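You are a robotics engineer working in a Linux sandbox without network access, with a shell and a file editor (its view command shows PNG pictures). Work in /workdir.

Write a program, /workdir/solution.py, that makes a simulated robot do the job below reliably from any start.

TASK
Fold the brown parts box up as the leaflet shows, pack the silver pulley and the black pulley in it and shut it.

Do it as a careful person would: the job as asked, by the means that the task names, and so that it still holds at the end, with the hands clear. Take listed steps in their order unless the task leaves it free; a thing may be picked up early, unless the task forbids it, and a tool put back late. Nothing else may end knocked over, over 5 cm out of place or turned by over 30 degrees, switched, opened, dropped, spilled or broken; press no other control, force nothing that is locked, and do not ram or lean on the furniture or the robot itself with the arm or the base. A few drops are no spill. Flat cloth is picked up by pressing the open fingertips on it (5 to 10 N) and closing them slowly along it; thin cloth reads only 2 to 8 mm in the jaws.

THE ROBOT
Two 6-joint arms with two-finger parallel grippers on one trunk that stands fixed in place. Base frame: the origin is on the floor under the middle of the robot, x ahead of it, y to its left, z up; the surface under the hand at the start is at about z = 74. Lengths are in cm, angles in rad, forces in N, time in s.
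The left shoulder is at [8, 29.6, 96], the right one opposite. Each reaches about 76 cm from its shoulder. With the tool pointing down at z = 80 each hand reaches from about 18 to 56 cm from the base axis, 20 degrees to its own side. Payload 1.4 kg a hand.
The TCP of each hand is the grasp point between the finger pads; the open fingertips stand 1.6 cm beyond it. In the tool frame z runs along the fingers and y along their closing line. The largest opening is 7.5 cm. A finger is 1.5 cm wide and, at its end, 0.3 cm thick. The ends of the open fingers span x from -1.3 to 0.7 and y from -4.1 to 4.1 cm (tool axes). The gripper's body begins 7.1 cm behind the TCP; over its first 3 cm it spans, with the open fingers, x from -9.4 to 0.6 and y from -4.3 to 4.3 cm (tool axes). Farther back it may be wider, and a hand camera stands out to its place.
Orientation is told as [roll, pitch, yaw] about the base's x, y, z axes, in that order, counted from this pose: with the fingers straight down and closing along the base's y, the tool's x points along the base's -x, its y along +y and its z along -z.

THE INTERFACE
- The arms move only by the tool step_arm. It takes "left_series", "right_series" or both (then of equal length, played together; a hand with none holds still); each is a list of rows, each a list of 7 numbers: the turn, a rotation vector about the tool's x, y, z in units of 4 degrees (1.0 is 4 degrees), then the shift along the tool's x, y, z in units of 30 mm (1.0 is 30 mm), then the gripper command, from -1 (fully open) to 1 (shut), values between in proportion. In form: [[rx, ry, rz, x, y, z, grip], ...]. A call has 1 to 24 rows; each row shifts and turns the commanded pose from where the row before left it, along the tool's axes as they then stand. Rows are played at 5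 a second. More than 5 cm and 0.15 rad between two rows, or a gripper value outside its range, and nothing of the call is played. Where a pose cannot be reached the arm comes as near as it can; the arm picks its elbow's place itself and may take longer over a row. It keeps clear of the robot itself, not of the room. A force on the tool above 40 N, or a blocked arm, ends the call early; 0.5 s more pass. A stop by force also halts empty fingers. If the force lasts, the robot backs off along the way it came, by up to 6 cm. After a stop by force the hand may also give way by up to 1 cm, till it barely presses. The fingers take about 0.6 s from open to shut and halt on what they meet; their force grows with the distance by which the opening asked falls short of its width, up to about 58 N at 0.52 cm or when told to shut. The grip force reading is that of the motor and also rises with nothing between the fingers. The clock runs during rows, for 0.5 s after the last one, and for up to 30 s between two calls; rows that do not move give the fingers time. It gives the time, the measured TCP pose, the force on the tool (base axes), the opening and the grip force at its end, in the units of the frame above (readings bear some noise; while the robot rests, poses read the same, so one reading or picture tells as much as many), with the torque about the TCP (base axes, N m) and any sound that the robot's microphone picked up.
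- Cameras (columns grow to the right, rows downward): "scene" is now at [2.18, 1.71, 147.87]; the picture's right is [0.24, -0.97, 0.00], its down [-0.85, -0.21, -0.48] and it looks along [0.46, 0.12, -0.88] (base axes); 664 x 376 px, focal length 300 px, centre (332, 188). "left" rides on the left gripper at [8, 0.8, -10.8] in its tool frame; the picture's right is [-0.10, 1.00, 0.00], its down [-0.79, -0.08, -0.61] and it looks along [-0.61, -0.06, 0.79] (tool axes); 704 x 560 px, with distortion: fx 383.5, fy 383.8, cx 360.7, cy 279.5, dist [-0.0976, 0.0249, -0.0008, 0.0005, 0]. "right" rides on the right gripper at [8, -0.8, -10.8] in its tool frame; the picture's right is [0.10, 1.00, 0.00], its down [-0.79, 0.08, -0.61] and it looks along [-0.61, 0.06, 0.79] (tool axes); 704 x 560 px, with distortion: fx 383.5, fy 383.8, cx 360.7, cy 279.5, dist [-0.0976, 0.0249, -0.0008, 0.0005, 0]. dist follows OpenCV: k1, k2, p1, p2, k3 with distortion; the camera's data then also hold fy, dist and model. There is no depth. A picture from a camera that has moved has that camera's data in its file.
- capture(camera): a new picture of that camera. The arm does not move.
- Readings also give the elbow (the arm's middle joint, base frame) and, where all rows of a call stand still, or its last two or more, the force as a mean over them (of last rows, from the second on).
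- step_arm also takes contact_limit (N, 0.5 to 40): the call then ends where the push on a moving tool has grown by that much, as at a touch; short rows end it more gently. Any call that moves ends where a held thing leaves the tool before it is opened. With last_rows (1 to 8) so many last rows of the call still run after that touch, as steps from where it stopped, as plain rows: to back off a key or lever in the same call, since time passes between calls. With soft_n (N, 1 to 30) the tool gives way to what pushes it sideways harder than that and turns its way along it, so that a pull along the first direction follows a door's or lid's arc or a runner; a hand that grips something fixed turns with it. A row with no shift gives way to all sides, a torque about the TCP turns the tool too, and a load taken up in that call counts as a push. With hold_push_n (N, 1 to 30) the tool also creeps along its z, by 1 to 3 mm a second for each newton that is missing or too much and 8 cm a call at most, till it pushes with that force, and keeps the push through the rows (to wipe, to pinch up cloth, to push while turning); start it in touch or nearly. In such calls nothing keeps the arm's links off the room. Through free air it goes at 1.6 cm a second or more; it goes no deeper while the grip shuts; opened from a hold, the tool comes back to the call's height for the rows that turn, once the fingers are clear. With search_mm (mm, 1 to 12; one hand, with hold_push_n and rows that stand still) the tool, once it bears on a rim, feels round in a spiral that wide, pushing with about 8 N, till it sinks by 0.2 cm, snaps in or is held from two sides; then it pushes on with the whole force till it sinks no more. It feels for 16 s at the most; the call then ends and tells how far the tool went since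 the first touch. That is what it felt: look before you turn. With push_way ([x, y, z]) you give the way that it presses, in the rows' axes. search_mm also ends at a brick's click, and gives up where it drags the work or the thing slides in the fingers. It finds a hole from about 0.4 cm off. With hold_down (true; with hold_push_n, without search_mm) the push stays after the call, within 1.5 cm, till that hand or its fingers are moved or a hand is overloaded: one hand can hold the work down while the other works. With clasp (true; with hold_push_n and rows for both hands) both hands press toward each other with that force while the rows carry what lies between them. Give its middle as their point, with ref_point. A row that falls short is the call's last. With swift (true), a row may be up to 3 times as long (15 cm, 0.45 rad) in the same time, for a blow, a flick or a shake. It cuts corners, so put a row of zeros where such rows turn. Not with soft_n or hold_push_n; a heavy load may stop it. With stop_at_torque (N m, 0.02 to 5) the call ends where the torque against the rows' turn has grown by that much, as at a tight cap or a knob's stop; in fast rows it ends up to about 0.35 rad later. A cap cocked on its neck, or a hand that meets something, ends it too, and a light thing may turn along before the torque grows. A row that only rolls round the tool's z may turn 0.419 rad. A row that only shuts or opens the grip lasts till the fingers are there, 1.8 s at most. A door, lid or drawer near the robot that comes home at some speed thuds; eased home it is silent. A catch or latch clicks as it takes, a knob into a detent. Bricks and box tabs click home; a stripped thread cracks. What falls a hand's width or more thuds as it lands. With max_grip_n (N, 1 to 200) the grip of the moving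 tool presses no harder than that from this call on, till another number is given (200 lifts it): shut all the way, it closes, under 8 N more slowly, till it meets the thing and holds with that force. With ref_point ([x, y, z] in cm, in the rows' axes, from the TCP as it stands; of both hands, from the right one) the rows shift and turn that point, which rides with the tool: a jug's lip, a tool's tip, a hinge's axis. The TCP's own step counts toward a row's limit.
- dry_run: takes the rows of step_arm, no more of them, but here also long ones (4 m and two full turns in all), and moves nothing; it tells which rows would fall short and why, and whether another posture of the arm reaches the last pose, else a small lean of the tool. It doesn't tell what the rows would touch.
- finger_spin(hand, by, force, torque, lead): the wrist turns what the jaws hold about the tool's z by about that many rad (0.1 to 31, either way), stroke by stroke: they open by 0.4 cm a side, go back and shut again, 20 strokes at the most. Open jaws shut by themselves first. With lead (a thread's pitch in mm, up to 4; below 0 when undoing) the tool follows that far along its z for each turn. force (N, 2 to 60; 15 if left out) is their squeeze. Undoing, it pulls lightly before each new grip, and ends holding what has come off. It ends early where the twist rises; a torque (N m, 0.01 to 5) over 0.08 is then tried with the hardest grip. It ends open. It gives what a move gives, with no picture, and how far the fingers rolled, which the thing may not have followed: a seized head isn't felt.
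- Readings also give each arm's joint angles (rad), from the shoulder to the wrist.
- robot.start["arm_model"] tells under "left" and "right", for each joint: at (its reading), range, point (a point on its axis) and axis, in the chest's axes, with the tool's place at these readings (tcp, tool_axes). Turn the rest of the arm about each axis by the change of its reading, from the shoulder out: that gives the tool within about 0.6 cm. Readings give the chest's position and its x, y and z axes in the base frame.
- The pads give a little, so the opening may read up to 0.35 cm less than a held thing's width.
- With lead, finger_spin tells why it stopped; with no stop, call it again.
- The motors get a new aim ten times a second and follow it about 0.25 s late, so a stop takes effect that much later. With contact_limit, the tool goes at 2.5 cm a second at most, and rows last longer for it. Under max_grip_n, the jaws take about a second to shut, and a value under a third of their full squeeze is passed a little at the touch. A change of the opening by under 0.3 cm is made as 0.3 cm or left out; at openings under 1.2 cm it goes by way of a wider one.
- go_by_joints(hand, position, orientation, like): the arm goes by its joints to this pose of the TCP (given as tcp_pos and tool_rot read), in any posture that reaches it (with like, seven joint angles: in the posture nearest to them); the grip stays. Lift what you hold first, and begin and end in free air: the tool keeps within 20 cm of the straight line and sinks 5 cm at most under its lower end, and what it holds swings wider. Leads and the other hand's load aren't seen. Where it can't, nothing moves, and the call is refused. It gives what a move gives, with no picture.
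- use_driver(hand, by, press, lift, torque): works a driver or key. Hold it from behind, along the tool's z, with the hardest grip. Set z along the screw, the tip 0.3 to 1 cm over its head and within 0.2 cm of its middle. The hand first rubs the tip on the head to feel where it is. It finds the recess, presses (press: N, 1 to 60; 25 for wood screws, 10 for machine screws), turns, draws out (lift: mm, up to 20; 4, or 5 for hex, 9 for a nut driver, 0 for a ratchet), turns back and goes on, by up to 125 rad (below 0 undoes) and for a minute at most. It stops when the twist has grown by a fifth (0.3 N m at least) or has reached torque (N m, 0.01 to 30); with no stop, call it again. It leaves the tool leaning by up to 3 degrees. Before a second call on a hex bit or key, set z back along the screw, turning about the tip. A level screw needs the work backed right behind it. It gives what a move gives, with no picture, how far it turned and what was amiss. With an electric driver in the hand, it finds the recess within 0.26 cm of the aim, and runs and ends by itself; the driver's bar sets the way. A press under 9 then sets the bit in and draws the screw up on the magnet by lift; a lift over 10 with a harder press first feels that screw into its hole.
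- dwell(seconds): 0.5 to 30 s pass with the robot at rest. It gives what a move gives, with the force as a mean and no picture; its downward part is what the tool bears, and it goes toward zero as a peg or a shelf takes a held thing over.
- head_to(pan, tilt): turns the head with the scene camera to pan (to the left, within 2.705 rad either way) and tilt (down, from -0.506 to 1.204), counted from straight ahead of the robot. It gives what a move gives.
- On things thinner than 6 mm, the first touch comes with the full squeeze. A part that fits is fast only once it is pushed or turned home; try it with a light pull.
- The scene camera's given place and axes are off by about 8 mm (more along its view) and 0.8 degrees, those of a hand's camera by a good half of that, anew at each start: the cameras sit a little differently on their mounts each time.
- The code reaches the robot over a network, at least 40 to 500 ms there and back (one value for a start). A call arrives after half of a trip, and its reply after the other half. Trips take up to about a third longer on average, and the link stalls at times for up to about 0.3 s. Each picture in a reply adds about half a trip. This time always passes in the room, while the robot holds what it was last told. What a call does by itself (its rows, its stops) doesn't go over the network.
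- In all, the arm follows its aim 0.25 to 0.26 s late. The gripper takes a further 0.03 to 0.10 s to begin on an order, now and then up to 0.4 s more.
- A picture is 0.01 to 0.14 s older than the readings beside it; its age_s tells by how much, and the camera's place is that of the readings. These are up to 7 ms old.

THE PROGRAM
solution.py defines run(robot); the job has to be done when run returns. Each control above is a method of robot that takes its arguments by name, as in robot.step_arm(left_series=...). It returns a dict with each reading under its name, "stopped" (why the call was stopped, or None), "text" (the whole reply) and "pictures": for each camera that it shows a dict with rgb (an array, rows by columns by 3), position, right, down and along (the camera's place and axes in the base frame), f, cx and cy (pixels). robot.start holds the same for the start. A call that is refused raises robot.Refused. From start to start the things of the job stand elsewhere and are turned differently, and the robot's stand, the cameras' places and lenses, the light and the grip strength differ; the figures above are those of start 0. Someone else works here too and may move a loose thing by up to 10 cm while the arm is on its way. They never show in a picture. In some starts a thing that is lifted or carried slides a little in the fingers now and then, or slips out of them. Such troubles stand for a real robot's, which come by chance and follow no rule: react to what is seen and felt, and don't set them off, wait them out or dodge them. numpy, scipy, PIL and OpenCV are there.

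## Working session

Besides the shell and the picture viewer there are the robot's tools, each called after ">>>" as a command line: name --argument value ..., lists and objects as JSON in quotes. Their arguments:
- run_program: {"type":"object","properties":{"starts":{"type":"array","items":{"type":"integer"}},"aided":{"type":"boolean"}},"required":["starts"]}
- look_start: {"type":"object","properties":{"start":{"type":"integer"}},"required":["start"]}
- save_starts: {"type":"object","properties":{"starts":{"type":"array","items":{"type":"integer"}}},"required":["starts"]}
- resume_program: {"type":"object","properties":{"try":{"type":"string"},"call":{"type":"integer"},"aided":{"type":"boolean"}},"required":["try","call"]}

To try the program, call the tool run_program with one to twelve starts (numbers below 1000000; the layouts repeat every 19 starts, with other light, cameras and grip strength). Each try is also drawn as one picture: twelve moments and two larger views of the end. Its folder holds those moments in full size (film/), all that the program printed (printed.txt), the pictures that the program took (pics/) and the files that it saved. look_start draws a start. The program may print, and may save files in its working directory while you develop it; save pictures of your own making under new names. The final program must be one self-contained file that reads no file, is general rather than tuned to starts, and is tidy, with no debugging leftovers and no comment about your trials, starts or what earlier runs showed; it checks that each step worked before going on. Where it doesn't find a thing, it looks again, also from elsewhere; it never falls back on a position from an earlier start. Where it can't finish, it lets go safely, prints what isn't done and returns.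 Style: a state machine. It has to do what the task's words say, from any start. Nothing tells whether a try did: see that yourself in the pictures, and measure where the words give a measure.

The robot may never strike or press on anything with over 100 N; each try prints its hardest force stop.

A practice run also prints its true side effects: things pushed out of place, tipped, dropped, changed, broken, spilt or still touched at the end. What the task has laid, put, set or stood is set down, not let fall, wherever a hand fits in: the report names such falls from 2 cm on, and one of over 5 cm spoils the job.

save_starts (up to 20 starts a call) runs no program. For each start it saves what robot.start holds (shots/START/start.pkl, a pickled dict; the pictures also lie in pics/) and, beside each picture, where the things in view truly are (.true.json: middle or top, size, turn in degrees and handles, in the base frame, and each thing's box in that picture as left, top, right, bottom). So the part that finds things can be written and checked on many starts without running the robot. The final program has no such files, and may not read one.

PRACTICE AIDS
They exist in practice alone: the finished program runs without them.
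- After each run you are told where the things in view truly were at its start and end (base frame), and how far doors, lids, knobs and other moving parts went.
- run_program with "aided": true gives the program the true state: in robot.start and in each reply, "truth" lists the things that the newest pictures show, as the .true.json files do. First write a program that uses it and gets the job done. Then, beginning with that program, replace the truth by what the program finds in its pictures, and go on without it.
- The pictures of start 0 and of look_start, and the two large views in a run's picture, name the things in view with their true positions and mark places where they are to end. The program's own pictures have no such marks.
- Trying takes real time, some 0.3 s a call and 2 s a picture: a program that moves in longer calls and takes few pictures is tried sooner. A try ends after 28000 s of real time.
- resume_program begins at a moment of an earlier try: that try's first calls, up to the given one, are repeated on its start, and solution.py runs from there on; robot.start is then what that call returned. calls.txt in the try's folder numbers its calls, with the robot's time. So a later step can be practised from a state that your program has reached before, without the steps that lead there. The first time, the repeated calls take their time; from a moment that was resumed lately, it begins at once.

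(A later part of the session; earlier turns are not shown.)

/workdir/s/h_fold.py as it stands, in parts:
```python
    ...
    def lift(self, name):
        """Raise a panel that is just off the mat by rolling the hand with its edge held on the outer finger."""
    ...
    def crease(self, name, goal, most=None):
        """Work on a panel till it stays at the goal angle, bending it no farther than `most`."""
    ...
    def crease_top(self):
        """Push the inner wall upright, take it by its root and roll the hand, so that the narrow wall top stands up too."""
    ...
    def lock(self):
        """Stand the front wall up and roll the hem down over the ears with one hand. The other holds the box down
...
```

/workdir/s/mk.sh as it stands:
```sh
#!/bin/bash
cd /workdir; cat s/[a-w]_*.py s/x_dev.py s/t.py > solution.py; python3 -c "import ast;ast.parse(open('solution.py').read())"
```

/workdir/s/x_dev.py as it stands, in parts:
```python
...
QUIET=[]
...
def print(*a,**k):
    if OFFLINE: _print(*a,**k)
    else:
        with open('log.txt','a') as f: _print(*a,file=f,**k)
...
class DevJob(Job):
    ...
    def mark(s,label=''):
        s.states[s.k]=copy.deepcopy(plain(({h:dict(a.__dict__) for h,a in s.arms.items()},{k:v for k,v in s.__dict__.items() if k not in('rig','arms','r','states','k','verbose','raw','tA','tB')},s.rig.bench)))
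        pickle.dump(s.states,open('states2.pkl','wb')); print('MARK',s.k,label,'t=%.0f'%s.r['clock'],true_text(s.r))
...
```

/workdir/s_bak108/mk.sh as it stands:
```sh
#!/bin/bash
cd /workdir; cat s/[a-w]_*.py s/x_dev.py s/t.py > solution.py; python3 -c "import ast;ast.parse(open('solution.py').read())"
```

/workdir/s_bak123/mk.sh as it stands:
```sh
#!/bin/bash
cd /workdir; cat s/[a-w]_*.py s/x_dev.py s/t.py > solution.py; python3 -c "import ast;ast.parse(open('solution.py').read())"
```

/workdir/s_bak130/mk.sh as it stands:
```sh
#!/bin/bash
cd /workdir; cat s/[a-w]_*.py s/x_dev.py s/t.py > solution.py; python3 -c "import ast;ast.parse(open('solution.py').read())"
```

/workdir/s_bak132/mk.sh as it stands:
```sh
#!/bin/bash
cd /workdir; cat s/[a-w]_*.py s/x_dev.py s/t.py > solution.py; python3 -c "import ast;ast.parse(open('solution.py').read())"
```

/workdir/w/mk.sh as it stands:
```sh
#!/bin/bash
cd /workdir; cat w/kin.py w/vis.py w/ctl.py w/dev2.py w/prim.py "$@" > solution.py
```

```bash
cd /workdir; cat s/e_ways.py s/f_base.py
```

```text
# ---------------------------------------------------------------- the job

ROLL = 36           # how far a hand leans over a panel that it folds, in degrees
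COMFORT = 0.13      # least joint margin of a planned pose, in rad
LEAST_ROOM = 0.04
GRIP_HEIGHT = 0.6   # of the fingertips over the underside of a pulley
BRIDGE = 0.66       # width of the wall top


class Pinch:
    """One finger stands on the card `inset` inside a crease; the other takes the panel beyond it by its edge."""

    def __init__(self, fold, hand, along, flip, pitch):
        self.fold, self.hand, self.out = fold, hand, vec(*fold.outward, 0)
        self.axis = np.cross(self.out, Z)
        self.point = vec(*fold.point, CARD) + along * self.axis
        self.R = tool(math.degrees(math.atan2(self.out[1], self.out[0])) - 90 + 180 * flip, pitch)
        self.inset = 3.0

    def way(self, roll, width, press=0.0, rows=1, jaws=None, lift=0.0):
        Q = about(self.axis, roll)
        tip = self.point - self.inset * self.out + Q @ (self.out * width / 2 + Z * tip_drop(self.R, 0)) + Z * lift
        return Way(tip, Q @ self.R, width if jaws is None else jaws, -Z * press, rows)

    def keys(self): return [self.way(0, 6, lift=7), self.way(-6, 6, lift=-2), self.way(ROLL + 4, 4, lift=-4), self.way(0, 6), self.way(ROLL, 4)]

    def edge(self, angle, short=0.0):
        """How far out from the crease and how high over the card the panel's outer face is, that short of its edge."""
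        along = self.fold.length - short
        return along * cosd(angle) + CARD / 2 * sind(angle), along * sind(angle) - CARD / 2 * (1 + cosd(angle))

    def bearing(self, angle, short, roll, width, push, rows):
        """The outer fingertip alone on the panel, that short of its edge."""
        Q, (out, up) = about(self.axis, roll), self.edge(angle, short)
        return Way(self.point + self.out * out + Z * up + Q @ (Z * tip_drop(self.R, 0) - self.out * width / 2), Q @ self.R, width, push, rows)

    def touching(self, angle, height, short=0.0):
        """Roll and opening at which that point of the panel lies that high on the outer finger."""
        out, up = self.edge(angle, short)
        span = math.hypot(self.inset + out, up)
        return math.degrees(math.atan2(up, self.inset + out) - math.asin(min(1, height / span))), math.sqrt(max(span ** 2 - height ** 2, 0))


# slack: how far along the crease a pinch may sit; inset: how far inside it the inner finger may stand
Fold = namedtuple('Fold', 'point outward length slack inset', defaults=(5.0,))
FOLDS = {'right side': Fold((9.15, 0), (1, 0), 3.92, 4), 'left side': Fold((-9.15, 0), (-1, 0), 3.92, 4),
         'inner wall': Fold((0, -12.73), (0, -1), 3.74, 3, 3.9), 'front wall': Fold((0, -8.16), (0, -1), 4.7, 3),
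         'right wing': Fold((8.68, 20.8), (1, 0), 3.14, 2.5), 'left wing': Fold((-8.68, 20.8), (-1, 0), 3.14, 2.5),
         'flap': Fold((0, 27.34), (0, 1), 3.16, 3)}
EARS = {'left front ear': (-1, -1), 'right front ear': (1, -1), 'left back ear': (-1, 1), 'right back ear': (1, 1)}


FOOT = vec(0, -8.16, CARD / 2)      # the front wall's crease


def heading(angle): return vec(0, -cosd(angle), sind(angle))
def ridge(wall, top): return FOOT + 3.91 * heading(wall) + BRIDGE * heading(wall + top)


class Clamp:
    """One finger behind the front wall, the other over the hem that it carries."""
    HEIGHT = 2.5

    def __init__(self, hand, yaw, pitch, x): self.hand, self.R, self.x = hand, tool(yaw, pitch), x

    def way(self, wall, lean, width, push=NONE, rows=1, back=0.0, height=HEIGHT):
        """The outer fingertip that high up on the front wall."""
        Q, outer = about(X, lean), FOOT + X * self.x + height * heading(wall) + CARD / 2 * heading(wall - 90)
        return Way(outer + Q @ vec(0, width / 2, back + tip_drop(self.R, 0) / 2), Q @ self.R, width, push, rows)

    def before(self, back=0.0, rows=1):
        """The outer fingertip just over the mat, outside the front wall."""
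        return self.way(12, 50, OPEN, rows=rows, back=back, height=5.8)

    def on_hem(self, hem, push=NONE, rows=1):
        """The front wall upright, and the hem bent by that angle."""
        inner = ridge(90, 0.42 * hem) + 2.2 * heading(90 + hem) + CARD / 2 * heading(hem)
        span, lean = inner[1] - FOOT[1] + CARD / 2, max(0, math.degrees(math.atan2(inner[2] - CARD / 2 - self.HEIGHT, inner[1] - FOOT[1] + CARD / 2)))
        Q, width = about(X, lean), span / cosd(lean)
        return Way(inner + X * self.x + Q @ vec(0, -width / 2, tip_drop(self.R, 0) / 2), Q @ self.R, width, push, rows)


def finger_corners(R, depth):
    """Corners of the shut fingers that far behind their end, from the middle of their end."""
    return np.array([[x * (0.7 + 0.8 * depth * (x < 0)), y * (0.3 + 0.2 * depth), -depth] for x in (-1, 1) for y in (-1, 1)]) @ R.T


class Sweep:
    """Shut fingertips against the outer face of an ear. An ear that is pushed by its upper edge jams on the floor,
    so the tips lead, start low and lift it over the first part of its way."""

    def __init__(self, name, hand, R, follow):
        (self.sx, self.sy), self.hand, self.R, self.follow = EARS[name], hand, R, follow
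        self.up, self.inward = self.side_axes(80)

    def side_axes(self, side): return vec(self.sx * cosd(side), 0, sind(side)), vec(-self.sx * sind(side), 0, cosd(side))

    def at_side(self, side, face, push=0.0, lift=0.0, rows=1):
        """Fingertips on the inner (1) or outer (-1) face of the ear's side wall, with the wall at that angle."""
        up, inward = self.side_axes(side)
        reach = (np.r_[finger_corners(self.R, 0), finger_corners(self.R, 1.2)] @ inward * -face).max()
        return Way(vec(self.sx * 9.15, self.sy * 5.5, CARD / 2 + lift) + up * 2.6 + inward * face * (reach + CARD / 2), self.R, 0.0, -inward * face * push, rows)

    def touch(self, angle, height):
        """Fingertips, tool axes, the ear's normal, and how much farther the fingers stand out at its upper edge than at their end."""
        along, normal = cosd(angle) * self.sy * Y + sind(angle) * self.inward, cosd(angle) * self.inward - sind(angle) * self.sy * Y
        R = rot_z(math.radians(self.sx * self.sy * self.follow * max(angle, 0))) @ self.R
        corners = np.r_[finger_corners(R, 0), finger_corners(R, 3.9 - height)]
        reach = corners @ normal
        lever = np.average(corners @ along, weights=np.exp(4 * reach))
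        tip = vec(self.sx * 9.15, self.sy * 7.82, 0) + self.up * height + along * (3.4 - lever) - normal * (reach.max() + CARD / 2)
        return tip, R, normal, reach[4:].max() - reach[:4].max()

    def way(self, angle, push=0.0, lift=0.0, rows=1, height=None):
        tip, R, normal, _ = self.touch(angle, height or np.interp(angle, (-25, 45, 105, 150), (1, 1.7, 2.1, 1.6)))
        return Way(tip + Z * lift, R, 0.0, normal * push, rows)

    def penalty(self): return sum(weight * max(0, self.touch(angle, 1.5)[3] + 0.15) for angle, weight in ((10, 0.15), (40, 0.08), (85, 0.08), (130, 0.03)))


def grip_offset(R):
    """Where the fingertips are from the middle of the underside of a pulley that they hold."""
    return 0.9 * R[:, 2] * [1, 1, 0] + Z * (GRIP_HEIGHT + tip_drop(R, 0) / 2)


def upright_tools(leans=(0, 14, 27)):
    """Tool axes all round, upright and leaning every way, with the lean of each."""
    return [(about(rot_z(math.radians(way)) @ X, lean) @ tool(yaw), lean) for yaw in range(0, 360, 30)
            for lean in leans for way in range(0, 360 if lean else 1, 45)]


class Job:
    def __init__(self, robot):
        self.rig = Rig(robot)
        self.arms = self.rig.arms
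        self.box, self.angles = None, dict.fromkeys(NAMES[1:], 0.0)
        self.scene, self.home, self.load = None, None, None

    def angle(self, name):
        return self.angles[name] + (self.angles['wall top'] if name == 'inner wall' else 0)

    # ---- looking

    def view(self, camera):
        picture = self.rig.call('capture', camera=camera)['pictures'][camera]
        if camera in SIGN:
            return View(picture, self.arms[camera].camera(), self.box)
        axes = Rotation.from_matrix(np.array([picture['right'], picture['down'], picture['along']]).T).as_matrix()
        return View(picture, self.scene or Frame(axes, vec(*picture['position'])), self.box)

    def sense(self, hand=None, changed=()):
        """Update the box from the scene camera and a hand's camera; changed: (crease, least angle, greatest angle)."""
        self.box = self.box.flat()
        views = [self.view(camera) for camera in ([hand] if hand else []) + ['scene']]
        unsure = [name for name, _, _ in changed]
        found = self.locate(views[-1], [self.box, search_box(views[-1], self.angles, 13, 36)], unsure).flat()
        if hand:
            self.locate(views[0], [self.box] + [found] * (apart(found, self.box) > 0.6), unsure)
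        angles = self.angles
        for name, low, high in changed:
            angles = scan_angle(views, angles, name, low, high)
        doubt = {name: 4 if abs(angle) > 2 or name in unsure else 0.5 for name, angle in angles.items()}
        self.angles = fit_box(views, angles, doubt, (6, 3, 2))
        self.box = views[0].box if hand and apart(views[0].box, found) < 1.8 else views[-1].box.flat()
        return views

    def locate(self, view, guesses, unsure):
        """Fit the box in a view from each of some guesses, and keep the best fit; the first guess is preferred."""
        fits = []
        for i, view.box in enumerate(guesses):
            fit_box([view], self.angles, FIXED, (24, 12, 6, 3), unsure)
            fits.append((view.fit(self.angles, unsure) - 0.03 * i, view.box))
        view.box = max(fits, key=lambda fit: fit[0])[1]
        return view.box

    # ---- planning

    def rate(self, options, avoid=()):
        """options: (hand, ways, penalty); avoid: points to keep clear of. Returns the room that each leaves and the spheres of its arm."""
        tips, axes, widths = (np.array([[way[k] for way in ways] for _, ways, _ in options], float) for k in range(3))
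        room, spheres = np.zeros(len(options)), np.zeros((*widths.shape, len(RADII), 3))
        for hand in SIGN:
            mine = np.array([option[0] == hand for option in options])
            if mine.any():
                margins, spheres[mine] = self.rig.room(hand, self.box.out(tips[mine]), self.box.R @ axes[mine])
                room[mine] = margins.min(1)
        for i in np.nonzero((room > 0) & (len(avoid) > 0))[0]:
            room[i] = min(room[i], 0.08 + gap_to_hand(avoid, tips[i], axes[i], widths[i])[tips[i, :, 2] > 0].min() / 5)
        return room, spheres

    @staticmethod
    def worth(room, penalty): return np.where(room > LEAST_ROOM, np.minimum(room, 0.22) - 2 * np.maximum(0, COMFORT - room) - penalty, -np.inf)

    def best(self, options, avoid=()):
        worth = self.worth(self.rate(options, avoid)[0], [option[2] for option in options])
        return worth.max(), int(np.argmax(worth))

    def best_pair(self, first, second, avoid=(), second_avoid=()):
        """The best two options, one for each hand, that keep clear of each other."""
        (room, spheres), (room2, spheres2) = self.rate(first, avoid), self.rate(second, second_avoid)
        hands2, penalty2 = np.array([option[0] for option in second]), np.array([option[2] for option in second])
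        best = (-np.inf, None)
        for i in np.argsort(-self.worth(room, [option[2] for option in first]))[:150]:
            least, penalty = np.minimum(room[i], room2), first[i][2] + penalty2
            rivals = np.nonzero((hands2 != first[i][0]) & (self.worth(least, penalty) > best[0] + 0.003))[0]
            if len(rivals):
                worth = self.worth(np.minimum(least[rivals], rooms_between(spheres[i], spheres2[rivals])), penalty[rivals])
                best = max(best, (worth.max(), (i, rivals[np.argmax(worth)])), key=lambda b: b[0])
        return best

    def choose(self, plan, what, good=0.1):
        """The choice that a plan makes. Where it would be cramped, the box is first slid to a place that suits it."""
        for _ in range(3):
            (worth, choice), here = plan(), self.box
            if worth >= good:
                break

            def merit(place):
                self.box = Frame.on_table(*place)
                moved = np.linalg.norm(self.box.p[:2] - here.p[:2]) + abs(place[2] - here.yaw) / 4
                return plan()[0] - 0.002 * moved if self.fits(self.box) else -np.inf
            place, best = max(((p, merit(p)) for p in (vec(*here.p[:2], here.yaw), self.home)), key=lambda b: b[1])
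            for step, factors in ((2 * X, (-3, -2, -1, 1, 2, 3)), (3 * Y, (-2, -1, 1, 2)), (8 * Z, (-1, 1))):
                if best < good + 0.03:
                    place, best = max([(place, best)] + [(place + k * step, merit(place + k * step)) for k in factors], key=lambda b: b[1])
            self.box = here
            self.note('relocate', what, float(worth), place, float(best))
            if not best > worth + 0.04:
                break
            self.slide_to(Frame.on_table(*place))
        else:
            worth, choice = plan()
        if worth == -np.inf:
            raise Setback(f'the hands do not reach {what}')
        self.note('worth', what, float(worth))
        return choice

    def fits(self, box):
        """Whether the box would lie on the mat there, clear of the other things."""
        points = box.out(Shape(self.angles).points()[::6] * [1, 1, 0])
        return self.rig.bench.on_mat(points).min() > -0.5 and self.rig.bench.gap(points).min() > 1.2

    def pick(self, options, what, avoid=(), good=0.1): return self.choose(lambda: self.best(options, avoid), what, good)

    @staticmethod
    def holds(spots):
        """Options for holding the box down with open fingers on one of the spots."""
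        return [(hand, [Way(vec(*spot, CARD + tip_drop(R, OPEN)) + off, R, OPEN) for off in (-8 * R[:, 2], NONE, -3 * Z, -4 * R[:, 2])], 0.001 * abs(pitch))
                for yaw in range(0, 360, 30) for pitch in (-28, -14, 0, 12, 24) for R in [tool(yaw, pitch)] for spot in spots for hand in SIGN]

    def pick_with_holder(self, options, spots, what, avoid=(), good=0.05):
        """The best option together with a pose in which the other hand holds the box down."""
        holds, rims = self.holds(spots), Shape(self.angles).rims()
        i, j = self.choose(lambda: self.best_pair(options, holds, avoid, rims), what, good)
        return i, (holds[j][0], holds[j][1][1])

    # ---- basic moves

    def move(self, hand, ways, **options): self.rig.move({hand: ways}, self.box, **options)

    def steer(self, hand, ways, axes=(1, 1, 1), tries=1, most=1.6, **options):
        """Move, and trim the next moves by what the fingertips have missed along these axes of the box."""
        arm = self.arms[hand]
        for _ in range(tries):
            self.move(hand, ways, **options)
            miss = (arm.goal[0] - arm.actual()[0]) @ self.box.R * axes
            trim = arm.trim + self.box.R @ miss * 0.8
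            arm.trim, ways = trim / max(1, np.linalg.norm(trim) / most), [ways[-1]._replace(rows=2)]
            if np.linalg.norm(miss) < 0.15:
                break

    def approach(self, hand, way, height=10):
        self.box = self.box.flat()
        self.rig.travel(hand, way.tip, way.R, way.width, self.box, height)

    def touch_off(self, hand, way, level=0.0):
        """Feel for the surface under a way, and correct the height of the box by it."""
        tip = vec(*way.tip[:2], level + tip_drop(way.R, way.width))
        self.steer(hand, [way._replace(tip=tip + Z * 1.2, rows=5)], max_grip_n=200)
        self.move(hand, [way._replace(tip=tip, push=-Z * 6, rows=rows) for rows in (5, 2)])
        self.box = Frame(self.box.R, self.box.p + Z * np.clip(self.box.into(self.arms[hand].actual()[0])[2] - tip[2], -1, 1))
        self.note('touch', self.box.into(self.arms[hand].actual()[0])[2] - tip[2], self.box.p[2] - TABLE)
        self.move(hand, [way._replace(tip=tip + Z * 0.5, rows=3)])

    def hold_down(self, hand, way, press):
        tip, R = way.tip, way.R
        self.approach(hand, Way(tip - R[:, 2] * 8, R, way.width))
        self.steer(hand, [Way(tip - R[:, 2] * 5, R)])
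        self.move(hand, [Way(tip - R[:, 2], R), Way(tip, R, rows=3), Way(tip, R, push=-Z * press, rows=3)], max_grip_n=200)

    def let_go(self, hand):
        tip, R = self.arms[hand].goal
        self.rig.move({hand: [Way(tip, R, rows=3), Way(tip - R[:, 2], R, rows=2), Way(tip - R[:, 2] * 8, R)]})

    def slide_to(self, goal):
        for _ in range(5):
            if apart(self.box, goal) < 1.3:
                break
            self.drag(goal)

    def drag(self, goal):
        """Slide the box over the mat with fingertips pressed on it: with one hand, or with both to turn it."""
        press, rims, self.box = 11, Shape(self.angles).rims(), self.box.flat()
        lid = ((0, 20), (4, 17), (-4, 17)) if self.angles['back wall'] < 5 else ()
        for share, both in ((1, True), (0.6, True), (1, False), (0.35, True), (0.7, False), (0.45, False), (0.25, False)):
            spin, shift = share * (goal.yaw - self.box.yaw), share * self.box.into(goal.p) * [1, 1, 0]
            if both and (abs(spin) < 3 or not lid):
                continue
            spin = spin if both else np.clip(spin, *np.linalg.norm(shift) * vec(-2, 2))

            def options(spots):
                return [(hand, [Way(t * shift + about(Z, t * spin) @ vec(*spot, CARD + tip_drop(R, OPEN) + dz), about(Z, t * spin) @ R, OPEN)
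                                for t, dz in ((0, 0), (0, 7), (0.5, -1), (1.1, -1), (1, 7))], 0.001 * abs(pitch))
                        for yaw in range(0, 360, 30) for pitch in (-25, -12, 0, 15) for R in [tool(yaw, pitch)] for spot in spots for hand in SIGN]

            def clear(options): return [option for option, room in zip(options, self.rate([(h, keys[:2], 0) for h, keys, _ in options], rims)[0]) if room > 0.1]
            lists = [clear(options(spots)) for spots in ([((0, 0), (0, -3), (3, -2), (-3, -2)), lid] if both else [((0, 0), (0, 3), (3, 0), (-3, 0)) + lid])]
            worth, choice = -np.inf, None
            if all(lists):
                worth, choice = self.best_pair(*lists) if both else self.best(*lists)
            if worth > 0.06:
                break
        if worth == -np.inf:
            raise Setback('the hands do not reach the box')
        plans = {options[i][0]: options[i][1] for options, i in zip(lists, np.atleast_1d(choice))}
        self.note('drag', share, both, float(worth), {h: k[0].tip for h, k in plans.items()})
        self.rig.rest()
        for hand, keys in plans.items():
            self.hold_down(hand, keys[0], press)
        ends = {hand: keys[-1].tip - Z * 7 for hand, keys in plans.items()}
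        pulls = {hand: (ends[hand] - keys[0].tip) / max(2, np.linalg.norm(ends[hand] - keys[0].tip)) * 0.45 * press - Z * press for hand, keys in plans.items()}
        steps = np.linspace(0, 1, 3 + int(max(np.linalg.norm(ends[hand] - keys[0].tip) for hand, keys in plans.items()) + abs(spin) / 4))
        self.rig.move({hand: [Way(t * shift + about(Z, t * spin) @ keys[0].tip, about(Z, t * spin) @ keys[0].R, push=pulls[hand], rows=1 if t else 4) for t in steps]
                       for hand, keys in plans.items()}, self.box)
        self.rig.move({hand: [Way(ends[hand], keys[-1].R, push=-Z * press / 2, rows=3)] for hand, keys in plans.items()}, self.box)
        for hand in plans:
            self.let_go(hand)
            self.rig.park(hand)
        self.box = Frame(self.box.R @ about(Z, 0.85 * spin), self.box.out(0.9 * shift))
        self.sense()
```

```bash
cd /workdir; cat > s/t.py <<'E'
def run(robot):
    j=DevJob(robot,'143_start7',442); j.verbose=False
    j.crease('inner wall',33); j.mark('iw')
    j.crease_top(); j.mark('top')
    j.crease('front wall',27); j.mark('fw')
    j.verbose=True
    j.lock(); j.mark('locked')
E
sh s/mk.sh; cat w/lg
```

```text
#!/bin/sh
# usage: lg run [start]
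for d in /workdir/runs/$1_start$2*; do echo "== $d"; grep -v "sighting\|true box\|ring \|worth" $d/log.txt | cut -c1-${W:-170}; tail -5 $d/printed.txt; done
```

>>> resume_program --try "143_start7" --call 442 --aided true

```text
start 7: the program crashed; ended at 1152 s after 25 calls; force stops 0; side effects: none; picture: runs/144_start7/film.png
truly, at the start (base frame, cm): brown parts box middle [42.1, 16.7, 74.1], turned 5.0 degrees; silver pulley middle [63.1, -7.9, 75.3], turned -171.0 degrees; brown parts box inside top [42.1, 16.8, 74.3], turned 5.0 degrees; black pulley middle [42.4, -9.2, 75.3], turned -85.0 degrees; brown parts box left back ear middle [30.3, 25.7, 74.1], turned to 0.0 degrees (shut 90.0, open 0.0); brown parts box left side middle [31.1, 15.7, 74.1], turned to 0.0 degrees (shut 90.0, open 0.0); brown parts box back wall middle [41.3, 26.8, 74.1], turned to -0.0 degrees (shut 90.0, open 0.0); brown parts box left lid wing middle [30.3, 35.7, 74.1], turned to 0.0 degrees (shut 90.0, open 0.0); brown parts box lid middle [40.5, 36.3, 74.1], turned to 0.0 degrees (shut 90.0, open 0.0); brown parts box left front ear middle [32.0, 5.5, 74.1], turned to 0.0 degrees (shut 90.0, open 0.0); brown parts box front wall middle [43.0, 6.6, 74.1], turned to -0.0 degrees (shut 90.0, open 0.0); brown parts box right back ear middle [52.3, 27.6, 74.1], turned to 0.0 degrees (shut 90.0, open 0.0); brown parts box wall top middle [43.2, 4.3, 74.1], turned to 0.0 degrees (shut 90.0, open 0.0); brown parts box right side middle [53.2, 17.6, 74.1], turned to 0.0 degrees (shut 90.0, open 0.0); brown parts box inner wall middle [43.4, 2.1, 74.1], turned to 0.0 degrees (shut 90.0, open 0.0); brown parts box right lid wing middle [50.6, 37.4, 74.1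], turned to 0.0 degrees (shut 90.0, open 0.0)
truly, at the end (base frame, cm): brown parts box middle [42.5, 9.8, 74.2], turned 2.0 degrees; silver pulley middle [48.7, -24.8, 75.3], turned 176.0 degrees; brown parts box inside top [42.5, 10.0, 74.3], turned 2.0 degrees; black pulley middle [36.5, -24.9, 75.3], turned -84.0 degrees; brown parts box inner wall middle [43.1, -4.7, 74.8], turned to 20.2 degrees (shut 90.0, open 0.0); brown parts box wall top middle [43.0, -2.6, 74.2], turned to -0.3 degrees (shut 90.0, open 0.0); brown parts box front wall middle [42.9, -0.3, 74.2], turned to 0.1 degrees (shut 90.0, open 0.0); brown parts box left front ear middle [36.1, 1.6, 76.1], turned to 86.5 degrees (shut 90.0, open 0.0); brown parts box right front ear middle [49.5, 2.3, 76.0], turned to 90.9 degrees (shut 90.0, open 0.0); brown parts box left side middle [33.3, 9.4, 76.1], turned to 89.0 degrees (shut 90.0, open 0.0); brown parts box right side middle [51.5, 10.2, 76.1], turned to 92.3 degrees (shut 90.0, open 0.0); brown parts box right back ear middle [49.0, 18.0, 76.0], turned to 88.8 degrees (shut 90.0, open 0.0); brown parts box back wall middle [42.1, 19.9, 74.2], turned to -0.0 degrees (shut 90.0, open 0.0); brown parts box lid middle [41.6, 29.5, 74.1], turned to 0.0 degrees (shut 90.0, open 0.0); brown parts box left lid wing middle [31.5, 29.3, 74.2], turned to 0.1 degrees (shut 90.0, open 0.0); brown parts box right lid wing middle [51.8, 30.2, 74.2], turned to 0.1 degrees (shut 90.0, open 0.0)
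truly, parts that move: brown parts box left back ear turns from 90 (shut) to 0 (open) degrees: 0 at the start, -31.6 to 149.4 on the way, 89 at the end; brown parts box left side turns from 90 (shut) to 0 (open) degrees: 0 at the start, 0 to 148.9 on the way, 89 at the end; brown parts box back wall turns from 90 (shut) to 0 (open) degrees: -0 at the start, -0.8 to 2.2 on the way, -0 at the end; brown parts box left lid wing turns from 90 (shut) to 0 (open) degrees: 0 at the start, 0 to 0.1 on the way, 0.1 at the end; brown parts box lid turns from 90 (shut) to 0 (open) degrees: 0 at the start, -0.1 to 0.1 on the way, 0 at the end; brown parts box left front ear turns from 90 (shut) to 0 (open) degrees: 0 at the start, -30.9 to 146.3 on the way, 86.5 at the end; brown parts box front wall turns from 90 (shut) to 0 (open) degrees: -0 at the start, -0.1 to 0.9 on the way, 0.1 at the end; brown parts box right back ear turns from 90 (shut) to 0 (open) degrees: 0 at the start, -30.9 to 149.6 on the way, 88.8 at the end
Traceback (most recent call last):
  File "solution.py", line 1798, in run
    j.crease('inner wall',33); j.mark('iw')
    ~~~~~~~~^^^^^^^^^^^^^^^^^
  File "solution.py", line 1380, in crease
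    self.lift(name)
    ~~~~~~~~~^^^^^^
  File "solution.py", line 1345, in lift
    self.move(hand, [pinch.way(roll, arm.opening - 0.3, press, 3, jaws=0)])
    ~~~~~~~~~^^^^^^^^^^^^^^^^^^^^^^^^^^^^^^^^^^^^^^^^^^^^^^^^^^^^^^^^^^^^^^
  File "solution.py", line 1010, in move
    def move(self, hand, ways, **options): self.rig.move({hand: ways}, self.box, **options)
                                           ~~~~~~~~~~~~~^^^^^^^^^^^^^^^^^^^^^^^^^^^^^^^^^^^
  File "solution.py", line 360, in move
    self.play(tracks, **options)
    ~~~~~~~~~^^^^^^^^^^^^^^^^^^^
  File "solution.py", line 384, in play
    raise Setback(f'the move was cut short ({reply["stopped"] or "out of reach"})')
<run_path>.Setback: the move was cut short (stopped in row 3 (left hand): the arm was blocked (hand on something outside); the commanded pose is now the measured one)
```

```bash
cd /workdir; W=190 w/lg 144 | head -30; cat s/c_rig.py
```

```text
== /workdir/runs/144_start7
442 pinch inner wall left [  0.   -12.73   0.3 ] -12.0 
452 held inner wall 3.27 LS=89 RS=92 LFE=87 RFE=91 RBE=89 WT=4 IW=33 B(42.5,8.7,74.2,3.0,0)
  see 455 left [ 0.18 -0.99 -0.07] 189/0.50 231/0.71 IW=11 WT=-0 BAD RBE 93 true 89
MARK 455 inner wall t=1116 LS=89 RS=92 LFE=87 RFE=91 RBE=89 IW=12 B(42.5,8.8,74.2,3.0,0)
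455 pinch inner wall left [ -1.5  -12.73   0.3 ] -12.0 
   NOTE 467 stopped in row 3 (left hand): the arm was blocked (hand on something outside); the commanded pose is now the measured one
    self.play(tracks, **options)
    ~~~~~~~~~^^^^^^^^^^^^^^^^^^^
  File "solution.py", line 384, in play
    raise Setback(f'the move was cut short ({reply["stopped"] or "out of reach"})')
<run_path>.Setback: the move was cut short (stopped in row 3 (left hand): the arm was blocked (hand on something outside); the commanded pose is now the measured one)
# ---------------------------------------------------------------- moving the arms

OPEN = 7.5
MOST_GIVE = 0.18        # a joint is never asked to stand farther than this beyond its place, in rad
Way = namedtuple('Way', 'tip R width push rows', defaults=(None, NONE, 1))     # push: force of the fingertips, in N


class Setback(Exception):
    """A step did not go as planned."""


class Arm:
    """One arm: what it was told, what it reads and how its readings differ from the truth."""

    def __init__(self, hand, reply):
        self.hand = hand
        along, right = unit([-8, -0.8 * SIGN[hand], 10.43]), unit([-0.1 * SIGN[hand], 1, 0])
        self.mount = Frame(np.stack([right, np.cross(along, right), along], 1), vec(8, 0.8 * SIGN[hand], -10.8))
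        self.eye, self.apexes = self.mount, []
        self.offset, self.shift = np.zeros(6), np.zeros(3)
        self.read(reply)
        self.width = self.opening
        self.stand_still()

    def read(self, reply):
        R = Rotation.from_euler('xyz', reply[self.hand + '_tool_rot']).as_matrix() @ DOWN
        self.reading = vec(*reply[self.hand + '_tcp_pos']), R
        self.q, _, self.spheres = inverse(self.hand, *self.reading)
        self.opening, self.squeeze = reply[self.hand + '_width'], reply[self.hand + '_gripper_force']

    def stand_still(self):
        self.aim, self.goal, self.push, self.trim, self.in_step = self.reading, self.actual(), NONE, NONE, False

    def actual(self, q=None):
        """Fingertips and tool axes at these joint readings."""
        tcp, R, _ = forward(self.hand, (self.q if q is None else q) + self.offset)
        return tcp + R @ TIP + self.shift, R

    def posture(self, tip, R):
        """Joint readings, margin and spheres of the arm with its fingertips there."""
        q, margin, spheres = inverse(self.hand, tip - self.shift - R @ TIP, R)
        q = q - self.offset
        return q, np.minimum(margin, np.minimum(q - LOWEST, HIGHEST - q).min(-1)), spheres

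    def command(self, tip, R, push):
        """The pose to ask for, so that the soft joints exert the push."""
        q = self.posture(tip + self.trim, R)[0]
        give = forward(self.hand, q)[2][:3].T @ push / 100 / STIFFNESS
        return forward(self.hand, np.clip(q + give / max(1, np.abs(give).max() / MOST_GIVE), LOWEST + 0.02, HIGHEST - 0.02))[:2]

    def camera(self):
        tip, R = self.actual()
        return Frame(R @ self.eye.R, tip + R @ (self.eye.p - TIP))

    def forget(self, everything):
        if everything:
            self.offset, self.shift, self.eye = np.zeros(6), NONE, self.mount
            self.stand_still()

    def find_fingertips(self, view):
        """Note where the middle between the open fingertips lies in the camera's own frame."""
        half, camera = self.opening / 2 + 0.1, view.camera
        seen = [finger_apex(view.rgb, view.project(camera.out(self.mount.into(APEX + Y * side * half)))) for side in (-1, 1)]
        if all(pixel is not None for pixel in seen):
            rays = view.rays(seen) @ camera.R
            depths = np.linalg.lstsq(self.mount.R @ rays.T * [-1, 1], 2 * half * Y, rcond=None)[0]
            self.apexes.append(depths @ rays / 2)

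    def calibrate(self, sightings):
        """Fit the errors of the joints and of the camera's mount to (joint readings, true frame of the camera)."""
        apex = np.median(self.apexes or [self.mount.into(APEX)], 0)

        def misfit(v):
            parts = [v / vec(0.05, 0.015, 0.015, 0.04, 0.04, 0.03, 3, 3, 3, 0.008, 0.008, 0.008)]
            for q, camera in sightings:
                tcp, R, _ = forward(self.hand, q + v[:6])
                parts += [(camera.out(apex) - tcp - R @ APEX - v[6:9]) / 0.08, rotvec(camera.R @ (R @ turn(v[9:]) @ self.mount.R).T) / 0.003]
            return np.concatenate(parts)
        fit, goal = least_squares(misfit, np.zeros(12), loss='soft_l1', f_scale=2), self.posture(*self.goal)[0]
        self.offset, self.shift, R = fit.x[:6], fit.x[6:9], turn(fit.x[9:]) @ self.mount.R
        self.eye, self.goal = Frame(R, APEX - R @ apex), self.actual(goal)
        return np.median(np.linalg.norm(fit.fun[12:].reshape(-1, 6), axis=1))


class Rig:
    """Both arms, moved by fingertip poses."""

    def __init__(self, robot):
        self.robot = robot
        self.arms = {hand: Arm(hand, robot.start) for hand in SIGN}
        self.bench, self.clicks = None, 0

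    def call(self, name, **arguments):
        try:
            reply = getattr(self.robot, name)(**arguments)
        except self.robot.Refused as refusal:
            raise Setback(f'{name} was refused: {refusal}')
        self.clicks += reply['text'].count('click')
        for arm in self.arms.values():
            if arm.hand + '_tcp_pos' in reply:
                arm.read(reply)
        return reply

    def wait(self, seconds): self.call('dwell', seconds=seconds)

    def room(self, hand, tip, R):
        """How comfortably an arm takes a pose (below 0: not at all), and its spheres."""
        _, margin, spheres = self.arms[hand].posture(tip, R)
        # A pose under the table stands for a hand that presses on it.
        held_up = spheres + self.arms[hand].shift + Z * np.maximum(TABLE - tip[..., None, 2:], 0)
        gap = np.minimum(gap_to_body(spheres), (held_up[..., 2] - RADII - TABLE + 1)[..., BULK].min(-1))
        if self.bench:
            gap = np.minimum(gap, (self.bench.gap(held_up) - RADII).min(-1))
        return np.minimum(margin, gap / 10), spheres

    def move(self, ways, frame=BASE, pace=3.0, **options):
        """Take the fingertips of one or both hands through their ways, given in that frame."""
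        tracks = {}
        for hand, path in ways.items():
            arm, tracks[hand] = self.arms[hand], []
            for way in path:
                (tip0, R0), tip, R, push = arm.goal, frame.out(way.tip), frame.R @ way.R, frame.R @ way.push
                spin, width = rotvec(R0.T @ R), arm.width if way.width is None else way.width
                n = math.ceil(max(np.linalg.norm(tip - tip0) / pace, np.linalg.norm(spin) / (0.04 * pace),
                                  np.linalg.norm(push - arm.push) / 3, way.rows) - 1e-6)
                for t in np.arange(1, n + 1) / n:
                    pose = arm.command(tip0 + t * (tip - tip0), R0 @ turn(t * spin), arm.push + t * (push - arm.push))
                    tracks[hand].append((*pose, arm.width + t * (width - arm.width)))
                arm.goal, arm.push, arm.width = (tip, R), push, width
        self.play(tracks, **options)

    def play(self, tracks, **options):
        """Send lists of commanded poses and openings as rows."""
        count = max(map(len, tracks.values()))
        queue = [{hand: track[min(i, len(track) - 1)] for hand, track in tracks.items()} for i in range(count)]
        while queue:
            series, sources = {hand: [] for hand in queue[0]}, []
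            for i, targets in enumerate(queue):
                while len(sources) < 24 and (not sources or sources[-1] != (i, True)):
                    sources.append((i, all([self.add_row(series[hand], self.arms[hand], *targets[hand]) for hand in series])))
            reply = self.call('step_arm', **{hand + '_series': rows for hand, rows in series.items()}, **options)
            if 'left the tool' in reply['text']:
                # A panel has sprung from between the fingers, which makes both arms forget what they were told.
                row = int(reply['text'].split('stopped in row ')[1].split()[0]) if 'stopped in row ' in reply['text'] else len(sources)
                targets, *queue = queue[sources[row - 1][0]:]
                for hand, arm in self.arms.items():
                    if hand in targets or arm.push.any():
                        self.tell(hand, *targets.get(hand, arm.aim)[:2])
                    else:
                        arm.stand_still()
            elif reply['stopped'] or 'short by' in reply['text'] or 'out of reach' in reply['text']:
                for arm in self.arms.values():
                    arm.stand_still()
                raise Setback(f'the move was cut short ({reply["stopped"] or "out of reach"})')
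            else:
                queue = queue[sources[-1][0] + sources[-1][1]:]

    @staticmethod
    def add_row(rows, arm, tcp, R, width):
        """Append the longest row toward a pose and tell whether it gets there."""
        shift, spin = arm.aim[1].T @ (tcp - arm.aim[0]), rotvec(arm.aim[1].T @ R)
        share = 1 / max(1, np.linalg.norm(shift) / 4.5, np.linalg.norm(spin) / 0.14)
        grip = np.clip(1 - 2 * width / OPEN, -1, 1)
        rows.append([float(v) for v in (*spin * share / math.radians(4), *shift * share / 3, grip)])
        arm.aim = arm.aim[0] + arm.aim[1] @ shift * share, arm.aim[1] @ turn(spin * share)
        return share == 1

    def tell(self, hand, tcp, R):
        """Give an arm its pose outright, so that the pose which the next rows count from is known."""
        self.call('go_by_joints', hand=hand, position=tcp.tolist(), orientation=Rotation.from_matrix(R @ DOWN).as_euler('xyz').tolist())
        self.arms[hand].aim, self.arms[hand].in_step = (tcp, R), True

    def get_in_step(self, hand):
        arm = self.arms[hand]
        q = np.clip(arm.q - vec(0, 0.06, 0, 0, 0, 0), LOWEST + 0.08, HIGHEST - 0.08)
        self.tell(hand, *forward(hand, q)[:2])
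        arm.goal, arm.push = arm.actual(q), NONE

    def route(self, hand, start, end, height):
        """Joint readings from one posture to another, arched up to that height over the table."""
        arm = self.arms[hand]
        (tip0, _), (tip1, _) = arm.actual(start), arm.actual(end)
        length = np.linalg.norm(tip1 - tip0) + 10 * np.abs(end - start)[3:].max()
        n, route = max(2, math.ceil(max(length / 2.6, np.abs(end - start).max() / 0.09))), []
        for t in np.arange(1, n + 1) / n:
            q = start + t * (end - start)
            tip = arm.actual(q)[0]
            least = min(max(TABLE + height, min(tip0[2], tip1[2])), tip0[2] + 1.5 * t * length, tip1[2] + 1.5 * (1 - t) * length)
            q[1] -= max(0, least - tip[2]) / np.linalg.norm((tip - shoulder(hand))[:2])
            route.append(np.clip(q, LOWEST + 0.02, HIGHEST - 0.02))
        return route

    def resting(self, hand): return vec(-0.45, -0.1, 1.75, 1.25, math.pi / 2, 0)

    def travel(self, hand, tip, R, width=None, frame=BASE, height=10):
        """Go through free air to a pose, by way of the resting posture where the direct way is tight."""
        self.travel_to_posture(hand, self.arms[hand].posture(frame.out(tip), frame.R @ R)[0], width, height)

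    def travel_to_posture(self, hand, end, width=None, height=10):
        arm, other = self.arms[hand], self.arms[OTHER[hand]]
        if not arm.in_step:
            self.get_in_step(hand)
        start, rest = arm.posture(*arm.goal)[0], self.resting(hand)
        beside = inverse(other.hand, *other.aim)[2]

        def ease(route):
            room, spheres = self.room(hand, *map(np.array, zip(*map(arm.actual, route))))
            return min(room.min(), rooms_between(spheres, beside[None])[0], 0.1) - 0.0002 * len(route)

        def backed_off(q):
            tip, R = arm.actual(q)
            return [arm.posture(tip + offset, R)[0] for offset in (vec(0, 10 * SIGN[hand], 2), vec(-6, 8 * SIGN[hand], 2), vec(7, 8 * SIGN[hand], 2), 6 * Z)]
        route = self.route(hand, start, end, height)
        if ease(route) < 0.08:
            tucked = [np.r_[q[0], rest[1:4], q[4:]] for q in (start, end)]
            vias = [[q] for q in backed_off(start) + backed_off(end)] + [tucked, [tucked[0], rest, tucked[1]]]
            route = max([route] + [sum((self.route(hand, a, b, height) for a, b in zip([start] + via, via + [end])), []) for via in vias], key=ease)
        arm.width = arm.width if width is None else width
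        arm.goal, arm.push, arm.trim = arm.actual(end), NONE, NONE
        self.play({hand: [(*forward(hand, q)[:2], arm.width) for q in route]})

    def park(self, hand, height=10):
        arm = self.arms[hand]
        if np.abs(arm.q - self.resting(hand)).max() > 0.1:
            self.travel_to_posture(hand, self.resting(hand), max(arm.width, 1.5), height)

    def retreat(self, hand):
        """Draw a hand back from what it touches, by the way that leaves the most room."""
        arm, other = self.arms[hand], self.arms[OTHER[hand]]
        tip, R = arm.actual()

        def ease(back):
            room, spheres = self.room(hand, tip + np.outer((0.3, 0.6, 1), back), np.array([R] * 3))
            return min(room.min(), rooms_between(spheres, other.spheres[None])[0], 0.06) + 0.002 * (back[2] - back @ R[:, 2]) - 0.002 * np.linalg.norm(back)
        back = max([7 * unit(way + 0.6 * aside) for way in (Z, -R[:, 2]) for aside in (NONE, X, -X, Y, -Y)], key=ease)
        arm.trim, width = NONE, min(OPEN, arm.opening + 1.5 * (arm.opening > 0.2))
        self.move({hand: [Way(tip, R, width, rows=5), Way(tip + back, R, rows=6)]}, max_grip_n=200)

    def rest(self):
        """Park both arms, the outer one first."""
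        for hand in sorted(SIGN, key=lambda hand: -SIGN[hand] * self.arms[hand].reading[0][1]):
            self.park(hand)
```

```bash
cd /workdir; cat > s/t.py <<'E'
def run(robot):
    j=DevJob(robot,'144_start7',455); j.verbose=True
    QUIET.extend('LS RS LFE RFE LBE RBE'.split())
    try: j.lift('inner wall')
    except Setback as e: print(e); print(j.arms['left'].q, j.arms['left'].spheres)
E
sh s/mk.sh; cat s/a_kin.py
```

```text
import math
from collections import namedtuple
from contextlib import suppress
from itertools import product

import cv2
import numpy as np
from scipy.optimize import least_squares
from scipy.spatial.distance import cdist
from scipy.spatial.transform import Rotation

# ---------------------------------------------------------------- geometry helpers

X, Y, Z = np.eye(3)
NONE = np.zeros(3)
DOWN = np.diag([-1., 1., -1.])      # tool axes with the fingers straight down
TABLE = 74.0


def vec(*v): return np.array(v, float)
def unit(v): return np.asarray(v, float) / np.linalg.norm(v)
def sind(a): return math.sin(math.radians(a))
def cosd(a): return math.cos(math.radians(a))
def turn(v): return Rotation.from_rotvec(v).as_matrix()
def rotvec(R): return Rotation.from_matrix(R).as_rotvec()
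def about(axis, degrees): return turn(np.asarray(axis, float) * math.radians(degrees))
def rot_x(a): return np.array([[1, 0, 0], [0, math.cos(a), -math.sin(a)], [0, math.sin(a), math.cos(a)]])
def rot_y(a): return np.array([[math.cos(a), 0, math.sin(a)], [0, 1, 0], [-math.sin(a), 0, math.cos(a)]])
def rot_z(a): return np.array([[math.cos(a), -math.sin(a), 0], [math.sin(a), math.cos(a), 0], [0, 0, 1]])


def tool(yaw, pitch=0.0, roll=0.0):
    """Tool axes for angles in degrees, counted from the fingers pointing down."""
    return rot_z(math.radians(yaw)) @ rot_y(math.radians(pitch)) @ rot_x(math.radians(roll)) @ DOWN


class Frame(namedtuple('Frame', 'R p')):
    """Axes and origin of a thing in the base frame."""

    @classmethod
    def on_table(cls, x, y, yaw): return cls(rot_z(math.radians(yaw)), vec(x, y, TABLE))

    @property
    def yaw(self): return math.degrees(math.atan2(self.R[1, 0], self.R[0, 0]))
    def flat(self): return Frame.on_table(*self.p[:2], self.yaw)
    def out(self, points): return np.asarray(points) @ self.R.T + self.p
    def into(self, points): return (np.asarray(points) - self.p) @ self.R


BASE = Frame(np.eye(3), NONE)


def apart(a, b):
    """How far two places on the table differ; four degrees count as a centimetre."""
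    return math.hypot(*(a.p - b.p)[:2], (a.yaw - b.yaw) / 4)


# ---------------------------------------------------------------- arm kinematics

SIGN = {'left': 1, 'right': -1}
OTHER = {'left': 'right', 'right': 'left'}
LOWEST = vec(-2.583, -1.536, 0.035, -1.536, 0.035, -2.059)
HIGHEST = vec(3.019, 2.059, 3.054, 1.536, 3.107, 2.059)
STIFFNESS = vec(80, 80, 80, 10, 10, 10)         # N m per rad
UPPER_ARM, FOREARM, ELBOW_BEND, WRIST = 26.4, math.hypot(24.5, 6), math.atan2(6, 24.5), 7.4
FLANGE_TO_TCP = vec(-4.4, 0, -16.63)
TIP = vec(-0.27, 0, 1.82)                       # end of the fingers in the tool frame
APEX = vec(0.52, 0, 1.5)                        # the corner of a fingertip that the hand camera sees
# Spheres (x, y, z, radius; tool frame) round a hand, and the radii along the forearm and wrist.
HAND = np.array([[-.4, 1, -.39, 1.19], [-4.47, 1.73, -5.44, 1.03], [-2.13, 4.88, -6.69, 1.34], [-6.83, 4.81, -9.3, .3],
                 [-6.24, 1.21, -17.13, 5.43], [9.8, 1.2, -11.6, 1.7], [2.35, .47, -12.92, 1.4]])
HAND = np.r_[HAND, HAND * [1, -1, 1, 1]]
RADII = np.r_[HAND[:, 3], 5, 4.5, 4, 4, 4, 4.09, 3.37, 3.43]
BULK = np.r_[HAND[:, 2] < -6, [True] * 8]       # the spheres that are not on the fingers


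def shoulder(hand): return vec(6, 30 * SIGN[hand], 96)


def forward(hand, q):
    """TCP, tool axes and the Jacobian of the fingertips for six joint angles."""
    s = SIGN[hand]
    A = rot_z(-s * q[0])
    across, points = A[:, 1], [shoulder(hand), shoulder(hand) + 2 * A[:, 0]]
    for angle, link in ((q[1], (0, 0, UPPER_ARM)), (q[2] - math.pi / 2, (24.5, 0, 6)), (q[3] - math.pi / 2, (0, 0, -WRIST))):
        A = A @ rot_y(angle)
        points.append(points[-1] + A @ link)
    B = A @ rot_x(s * (q[4] - math.pi / 2)) @ rot_z(s * q[5])
    tcp, R = points[4] + B @ FLANGE_TO_TCP, B @ DOWN
    axes = np.array([-s * Z, across, across, across, s * A[:, 0], s * B[:, 2]])
    return tcp, R, np.c_[np.cross(axes, tcp + R @ TIP - np.array(points + points[4:])), axes].T


def inverse(hand, tcp, R):
    """Joint angles, their margin to the limits and the arm's spheres, for one pose or an array of poses."""
    s, A = SIGN[hand], R @ DOWN
    flange = tcp - A @ FLANGE_TO_TCP
    W = flange - shoulder(hand)
    azimuth = np.arctan2(W[..., 1], W[..., 0])
    c, n = np.cos(azimuth), np.sin(azimuth)
    ahead = c[..., None] * A[..., 0, :] + n[..., None] * A[..., 1, :]
    aside = c[..., None] * A[..., 1, :] - n[..., None] * A[..., 0, :]
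    tilt = np.arctan2(ahead[..., 2], A[..., 2, 2])
    r, z = np.hypot(W[..., 0], W[..., 1]) - 2 + WRIST * np.sin(tilt), W[..., 2] + WRIST * np.cos(tilt)
    span = np.hypot(r, z)
    bend = np.arccos(np.clip((span ** 2 - UPPER_ARM ** 2 - FOREARM ** 2) / (2 * UPPER_ARM * FOREARM), -1, 1))
    lift = np.arctan2(r, z) - np.arctan2(FOREARM * np.sin(bend), UPPER_ARM + FOREARM * np.cos(bend))
    q = np.stack([-s * azimuth, lift, bend + ELBOW_BEND, tilt - lift - bend - ELBOW_BEND + math.pi,
                  math.pi / 2 - s * np.arcsin(np.clip(aside[..., 2], -1, 1)), s * np.arctan2(aside[..., 0], aside[..., 1])], -1)
    margin = np.minimum(np.minimum(q - LOWEST, HIGHEST - q).min(-1), (UPPER_ARM + FOREARM - span) / 10)

    def point(r, z): return shoulder(hand) + np.stack([(r + 2) * c, (r + 2) * n, z], -1)
    elbow, wrist = point(UPPER_ARM * np.sin(lift), UPPER_ARM * np.cos(lift)), point(r, z)
    links = np.stack([elbow + t * (wrist - elbow) for t in np.linspace(0, 1, 6)] + [(wrist + flange) / 2, flange], -2)
    return q, margin, np.concatenate([tcp[..., None, :] + np.einsum('...ij,kj->...ki', R, HAND[:, :3]), links], -2)


def gap_to_body(spheres):
    """Clearance to the plate that carries both arms."""
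    dx, dz = spheres[..., 0] - 17.6, np.abs(spheres[..., 2] - 83.5) - 2.8
    return (np.hypot(np.maximum(dx, 0), np.maximum(dz, 0)) + np.minimum(np.maximum(dx, dz), 0) - RADII).min(-1)


def rooms_between(arm, others):
    """The room that an arm leaves to each of several others; any of them may take a number of postures."""
    distance = cdist(arm.reshape(-1, 3), others.reshape(-1, 3)).reshape(-1, len(RADII), others.size // 3).min(0) - RADII[:, None]
    return (distance.min(0).reshape(len(others), -1, len(RADII)) - RADII).min((1, 2)) / 20 - 0.18


def gap_to_hand(points, tips, R, widths):
    """Least clearance between some points and the fingers and body of a hand, for an array of poses."""
    x, y, z = np.moveaxis(np.einsum('...ji,...nj->...ni', R, points - tips[..., None, :]), -1, 0)
    aside = np.abs(y) - widths[..., None] / 2
    finger = np.max([z, x - 0.85, (-x - 0.75 + 0.8 * z) / 1.28, -aside, aside - 0.3 + 0.2 * z, -z - 9], 0)
    return np.minimum(finger, np.max([z + 8.9, x - 1, -x - 9.2, np.abs(y) - 4.9], 0)).min(-1)


def tip_drop(R, width):
    """How far the lowest corner of the fingertips lies under their middle."""
    return 0.7 * abs(R[2, 0]) + (width / 2 + 0.15) * abs(R[2, 1])
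```

>>> resume_program --try "144_start7" --call 455 --aided true

```text
start 7: the program ran to its end; ended at 1169 s after 18 calls; force stops 0; side effects: none; picture: runs/145_start7/film.png
truly, at the start (base frame, cm): brown parts box middle [42.1, 16.7, 74.1], turned 5.0 degrees; silver pulley middle [63.1, -7.9, 75.3], turned -171.0 degrees; brown parts box inside top [42.1, 16.8, 74.3], turned 5.0 degrees; black pulley middle [42.4, -9.2, 75.3], turned -85.0 degrees; brown parts box left back ear middle [30.3, 25.7, 74.1], turned to 0.0 degrees (shut 90.0, open 0.0); brown parts box left side middle [31.1, 15.7, 74.1], turned to 0.0 degrees (shut 90.0, open 0.0); brown parts box back wall middle [41.3, 26.8, 74.1], turned to -0.0 degrees (shut 90.0, open 0.0); brown parts box left lid wing middle [30.3, 35.7, 74.1], turned to 0.0 degrees (shut 90.0, open 0.0); brown parts box lid middle [40.5, 36.3, 74.1], turned to 0.0 degrees (shut 90.0, open 0.0); brown parts box left front ear middle [32.0, 5.5, 74.1], turned to 0.0 degrees (shut 90.0, open 0.0); brown parts box front wall middle [43.0, 6.6, 74.1], turned to -0.0 degrees (shut 90.0, open 0.0); brown parts box right back ear middle [52.3, 27.6, 74.1], turned to 0.0 degrees (shut 90.0, open 0.0); brown parts box wall top middle [43.2, 4.3, 74.1], turned to 0.0 degrees (shut 90.0, open 0.0); brown parts box right side middle [53.2, 17.6, 74.1], turned to 0.0 degrees (shut 90.0, open 0.0); brown parts box inner wall middle [43.4, 2.1, 74.1], turned to 0.0 degrees (shut 90.0, open 0.0); brown parts box right lid wing middle [50.6, 37.4, 74.1], turned to 0.0 degrees (shut 90.0, open 0.0)
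truly, at the end (base frame, cm): brown parts box middle [42.5, 10.9, 74.2], turned 2.0 degrees; silver pulley middle [48.7, -24.8, 75.3], turned 176.0 degrees; brown parts box inside top [42.5, 11.1, 74.3], turned 2.0 degrees; black pulley middle [36.5, -24.9, 75.3], turned -84.0 degrees; brown parts box inner wall middle [43.1, -3.5, 75.0], turned to 26.9 degrees (shut 90.0, open 0.0); brown parts box wall top middle [43.0, -1.5, 74.2], turned to 0.1 degrees (shut 90.0, open 0.0); brown parts box front wall middle [42.9, 0.8, 74.2], turned to -0.1 degrees (shut 90.0, open 0.0); brown parts box left front ear middle [36.1, 2.7, 76.1], turned to 86.4 degrees (shut 90.0, open 0.0); brown parts box right front ear middle [49.5, 3.4, 76.0], turned to 90.8 degrees (shut 90.0, open 0.0); brown parts box left side middle [33.4, 10.6, 76.1], turned to 89.0 degrees (shut 90.0, open 0.0); brown parts box right side middle [51.6, 11.2, 76.1], turned to 92.3 degrees (shut 90.0, open 0.0); brown parts box right back ear middle [49.1, 19.0, 76.0], turned to 88.6 degrees (shut 90.0, open 0.0); brown parts box lid flap middle [41.4, 39.8, 74.2], turned to 0.0 degrees (shut 90.0, open 0.0)
truly, parts that move: brown parts box left back ear turns from 90 (shut) to 0 (open) degrees: 0 at the start, 0 to 89 on the way, 88.8 at the end; brown parts box left side turns from 90 (shut) to 0 (open) degrees: 0 at the start, 0 to 89 on the way, 89 at the end; brown parts box back wall turns from 90 (shut) to 0 (open) degrees: -0 at the start, -0.1 to -0 on the way, 0 at the end; brown parts box left lid wing turns from 90 (shut) to 0 (open) degrees: 0 at the start, 0 to 0.1 on the way, 0.1 at the end; brown parts box lid turns from 90 (shut) to 0 (open) degrees: 0 at the start, 0 to 0 on the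 way, 0 at the end; brown parts box left front ear turns from 90 (shut) to 0 (open) degrees: 0 at the start, 0 to 86.9 on the way, 86.4 at the end; brown parts box front wall turns from 90 (shut) to 0 (open) degrees: -0 at the start, -0.1 to 0.1 on the way, -0.1 at the end; brown parts box right back ear turns from 90 (shut) to 0 (open) degrees: 0 at the start, 0 to 89.3 on the way, 88.6 at the end
```

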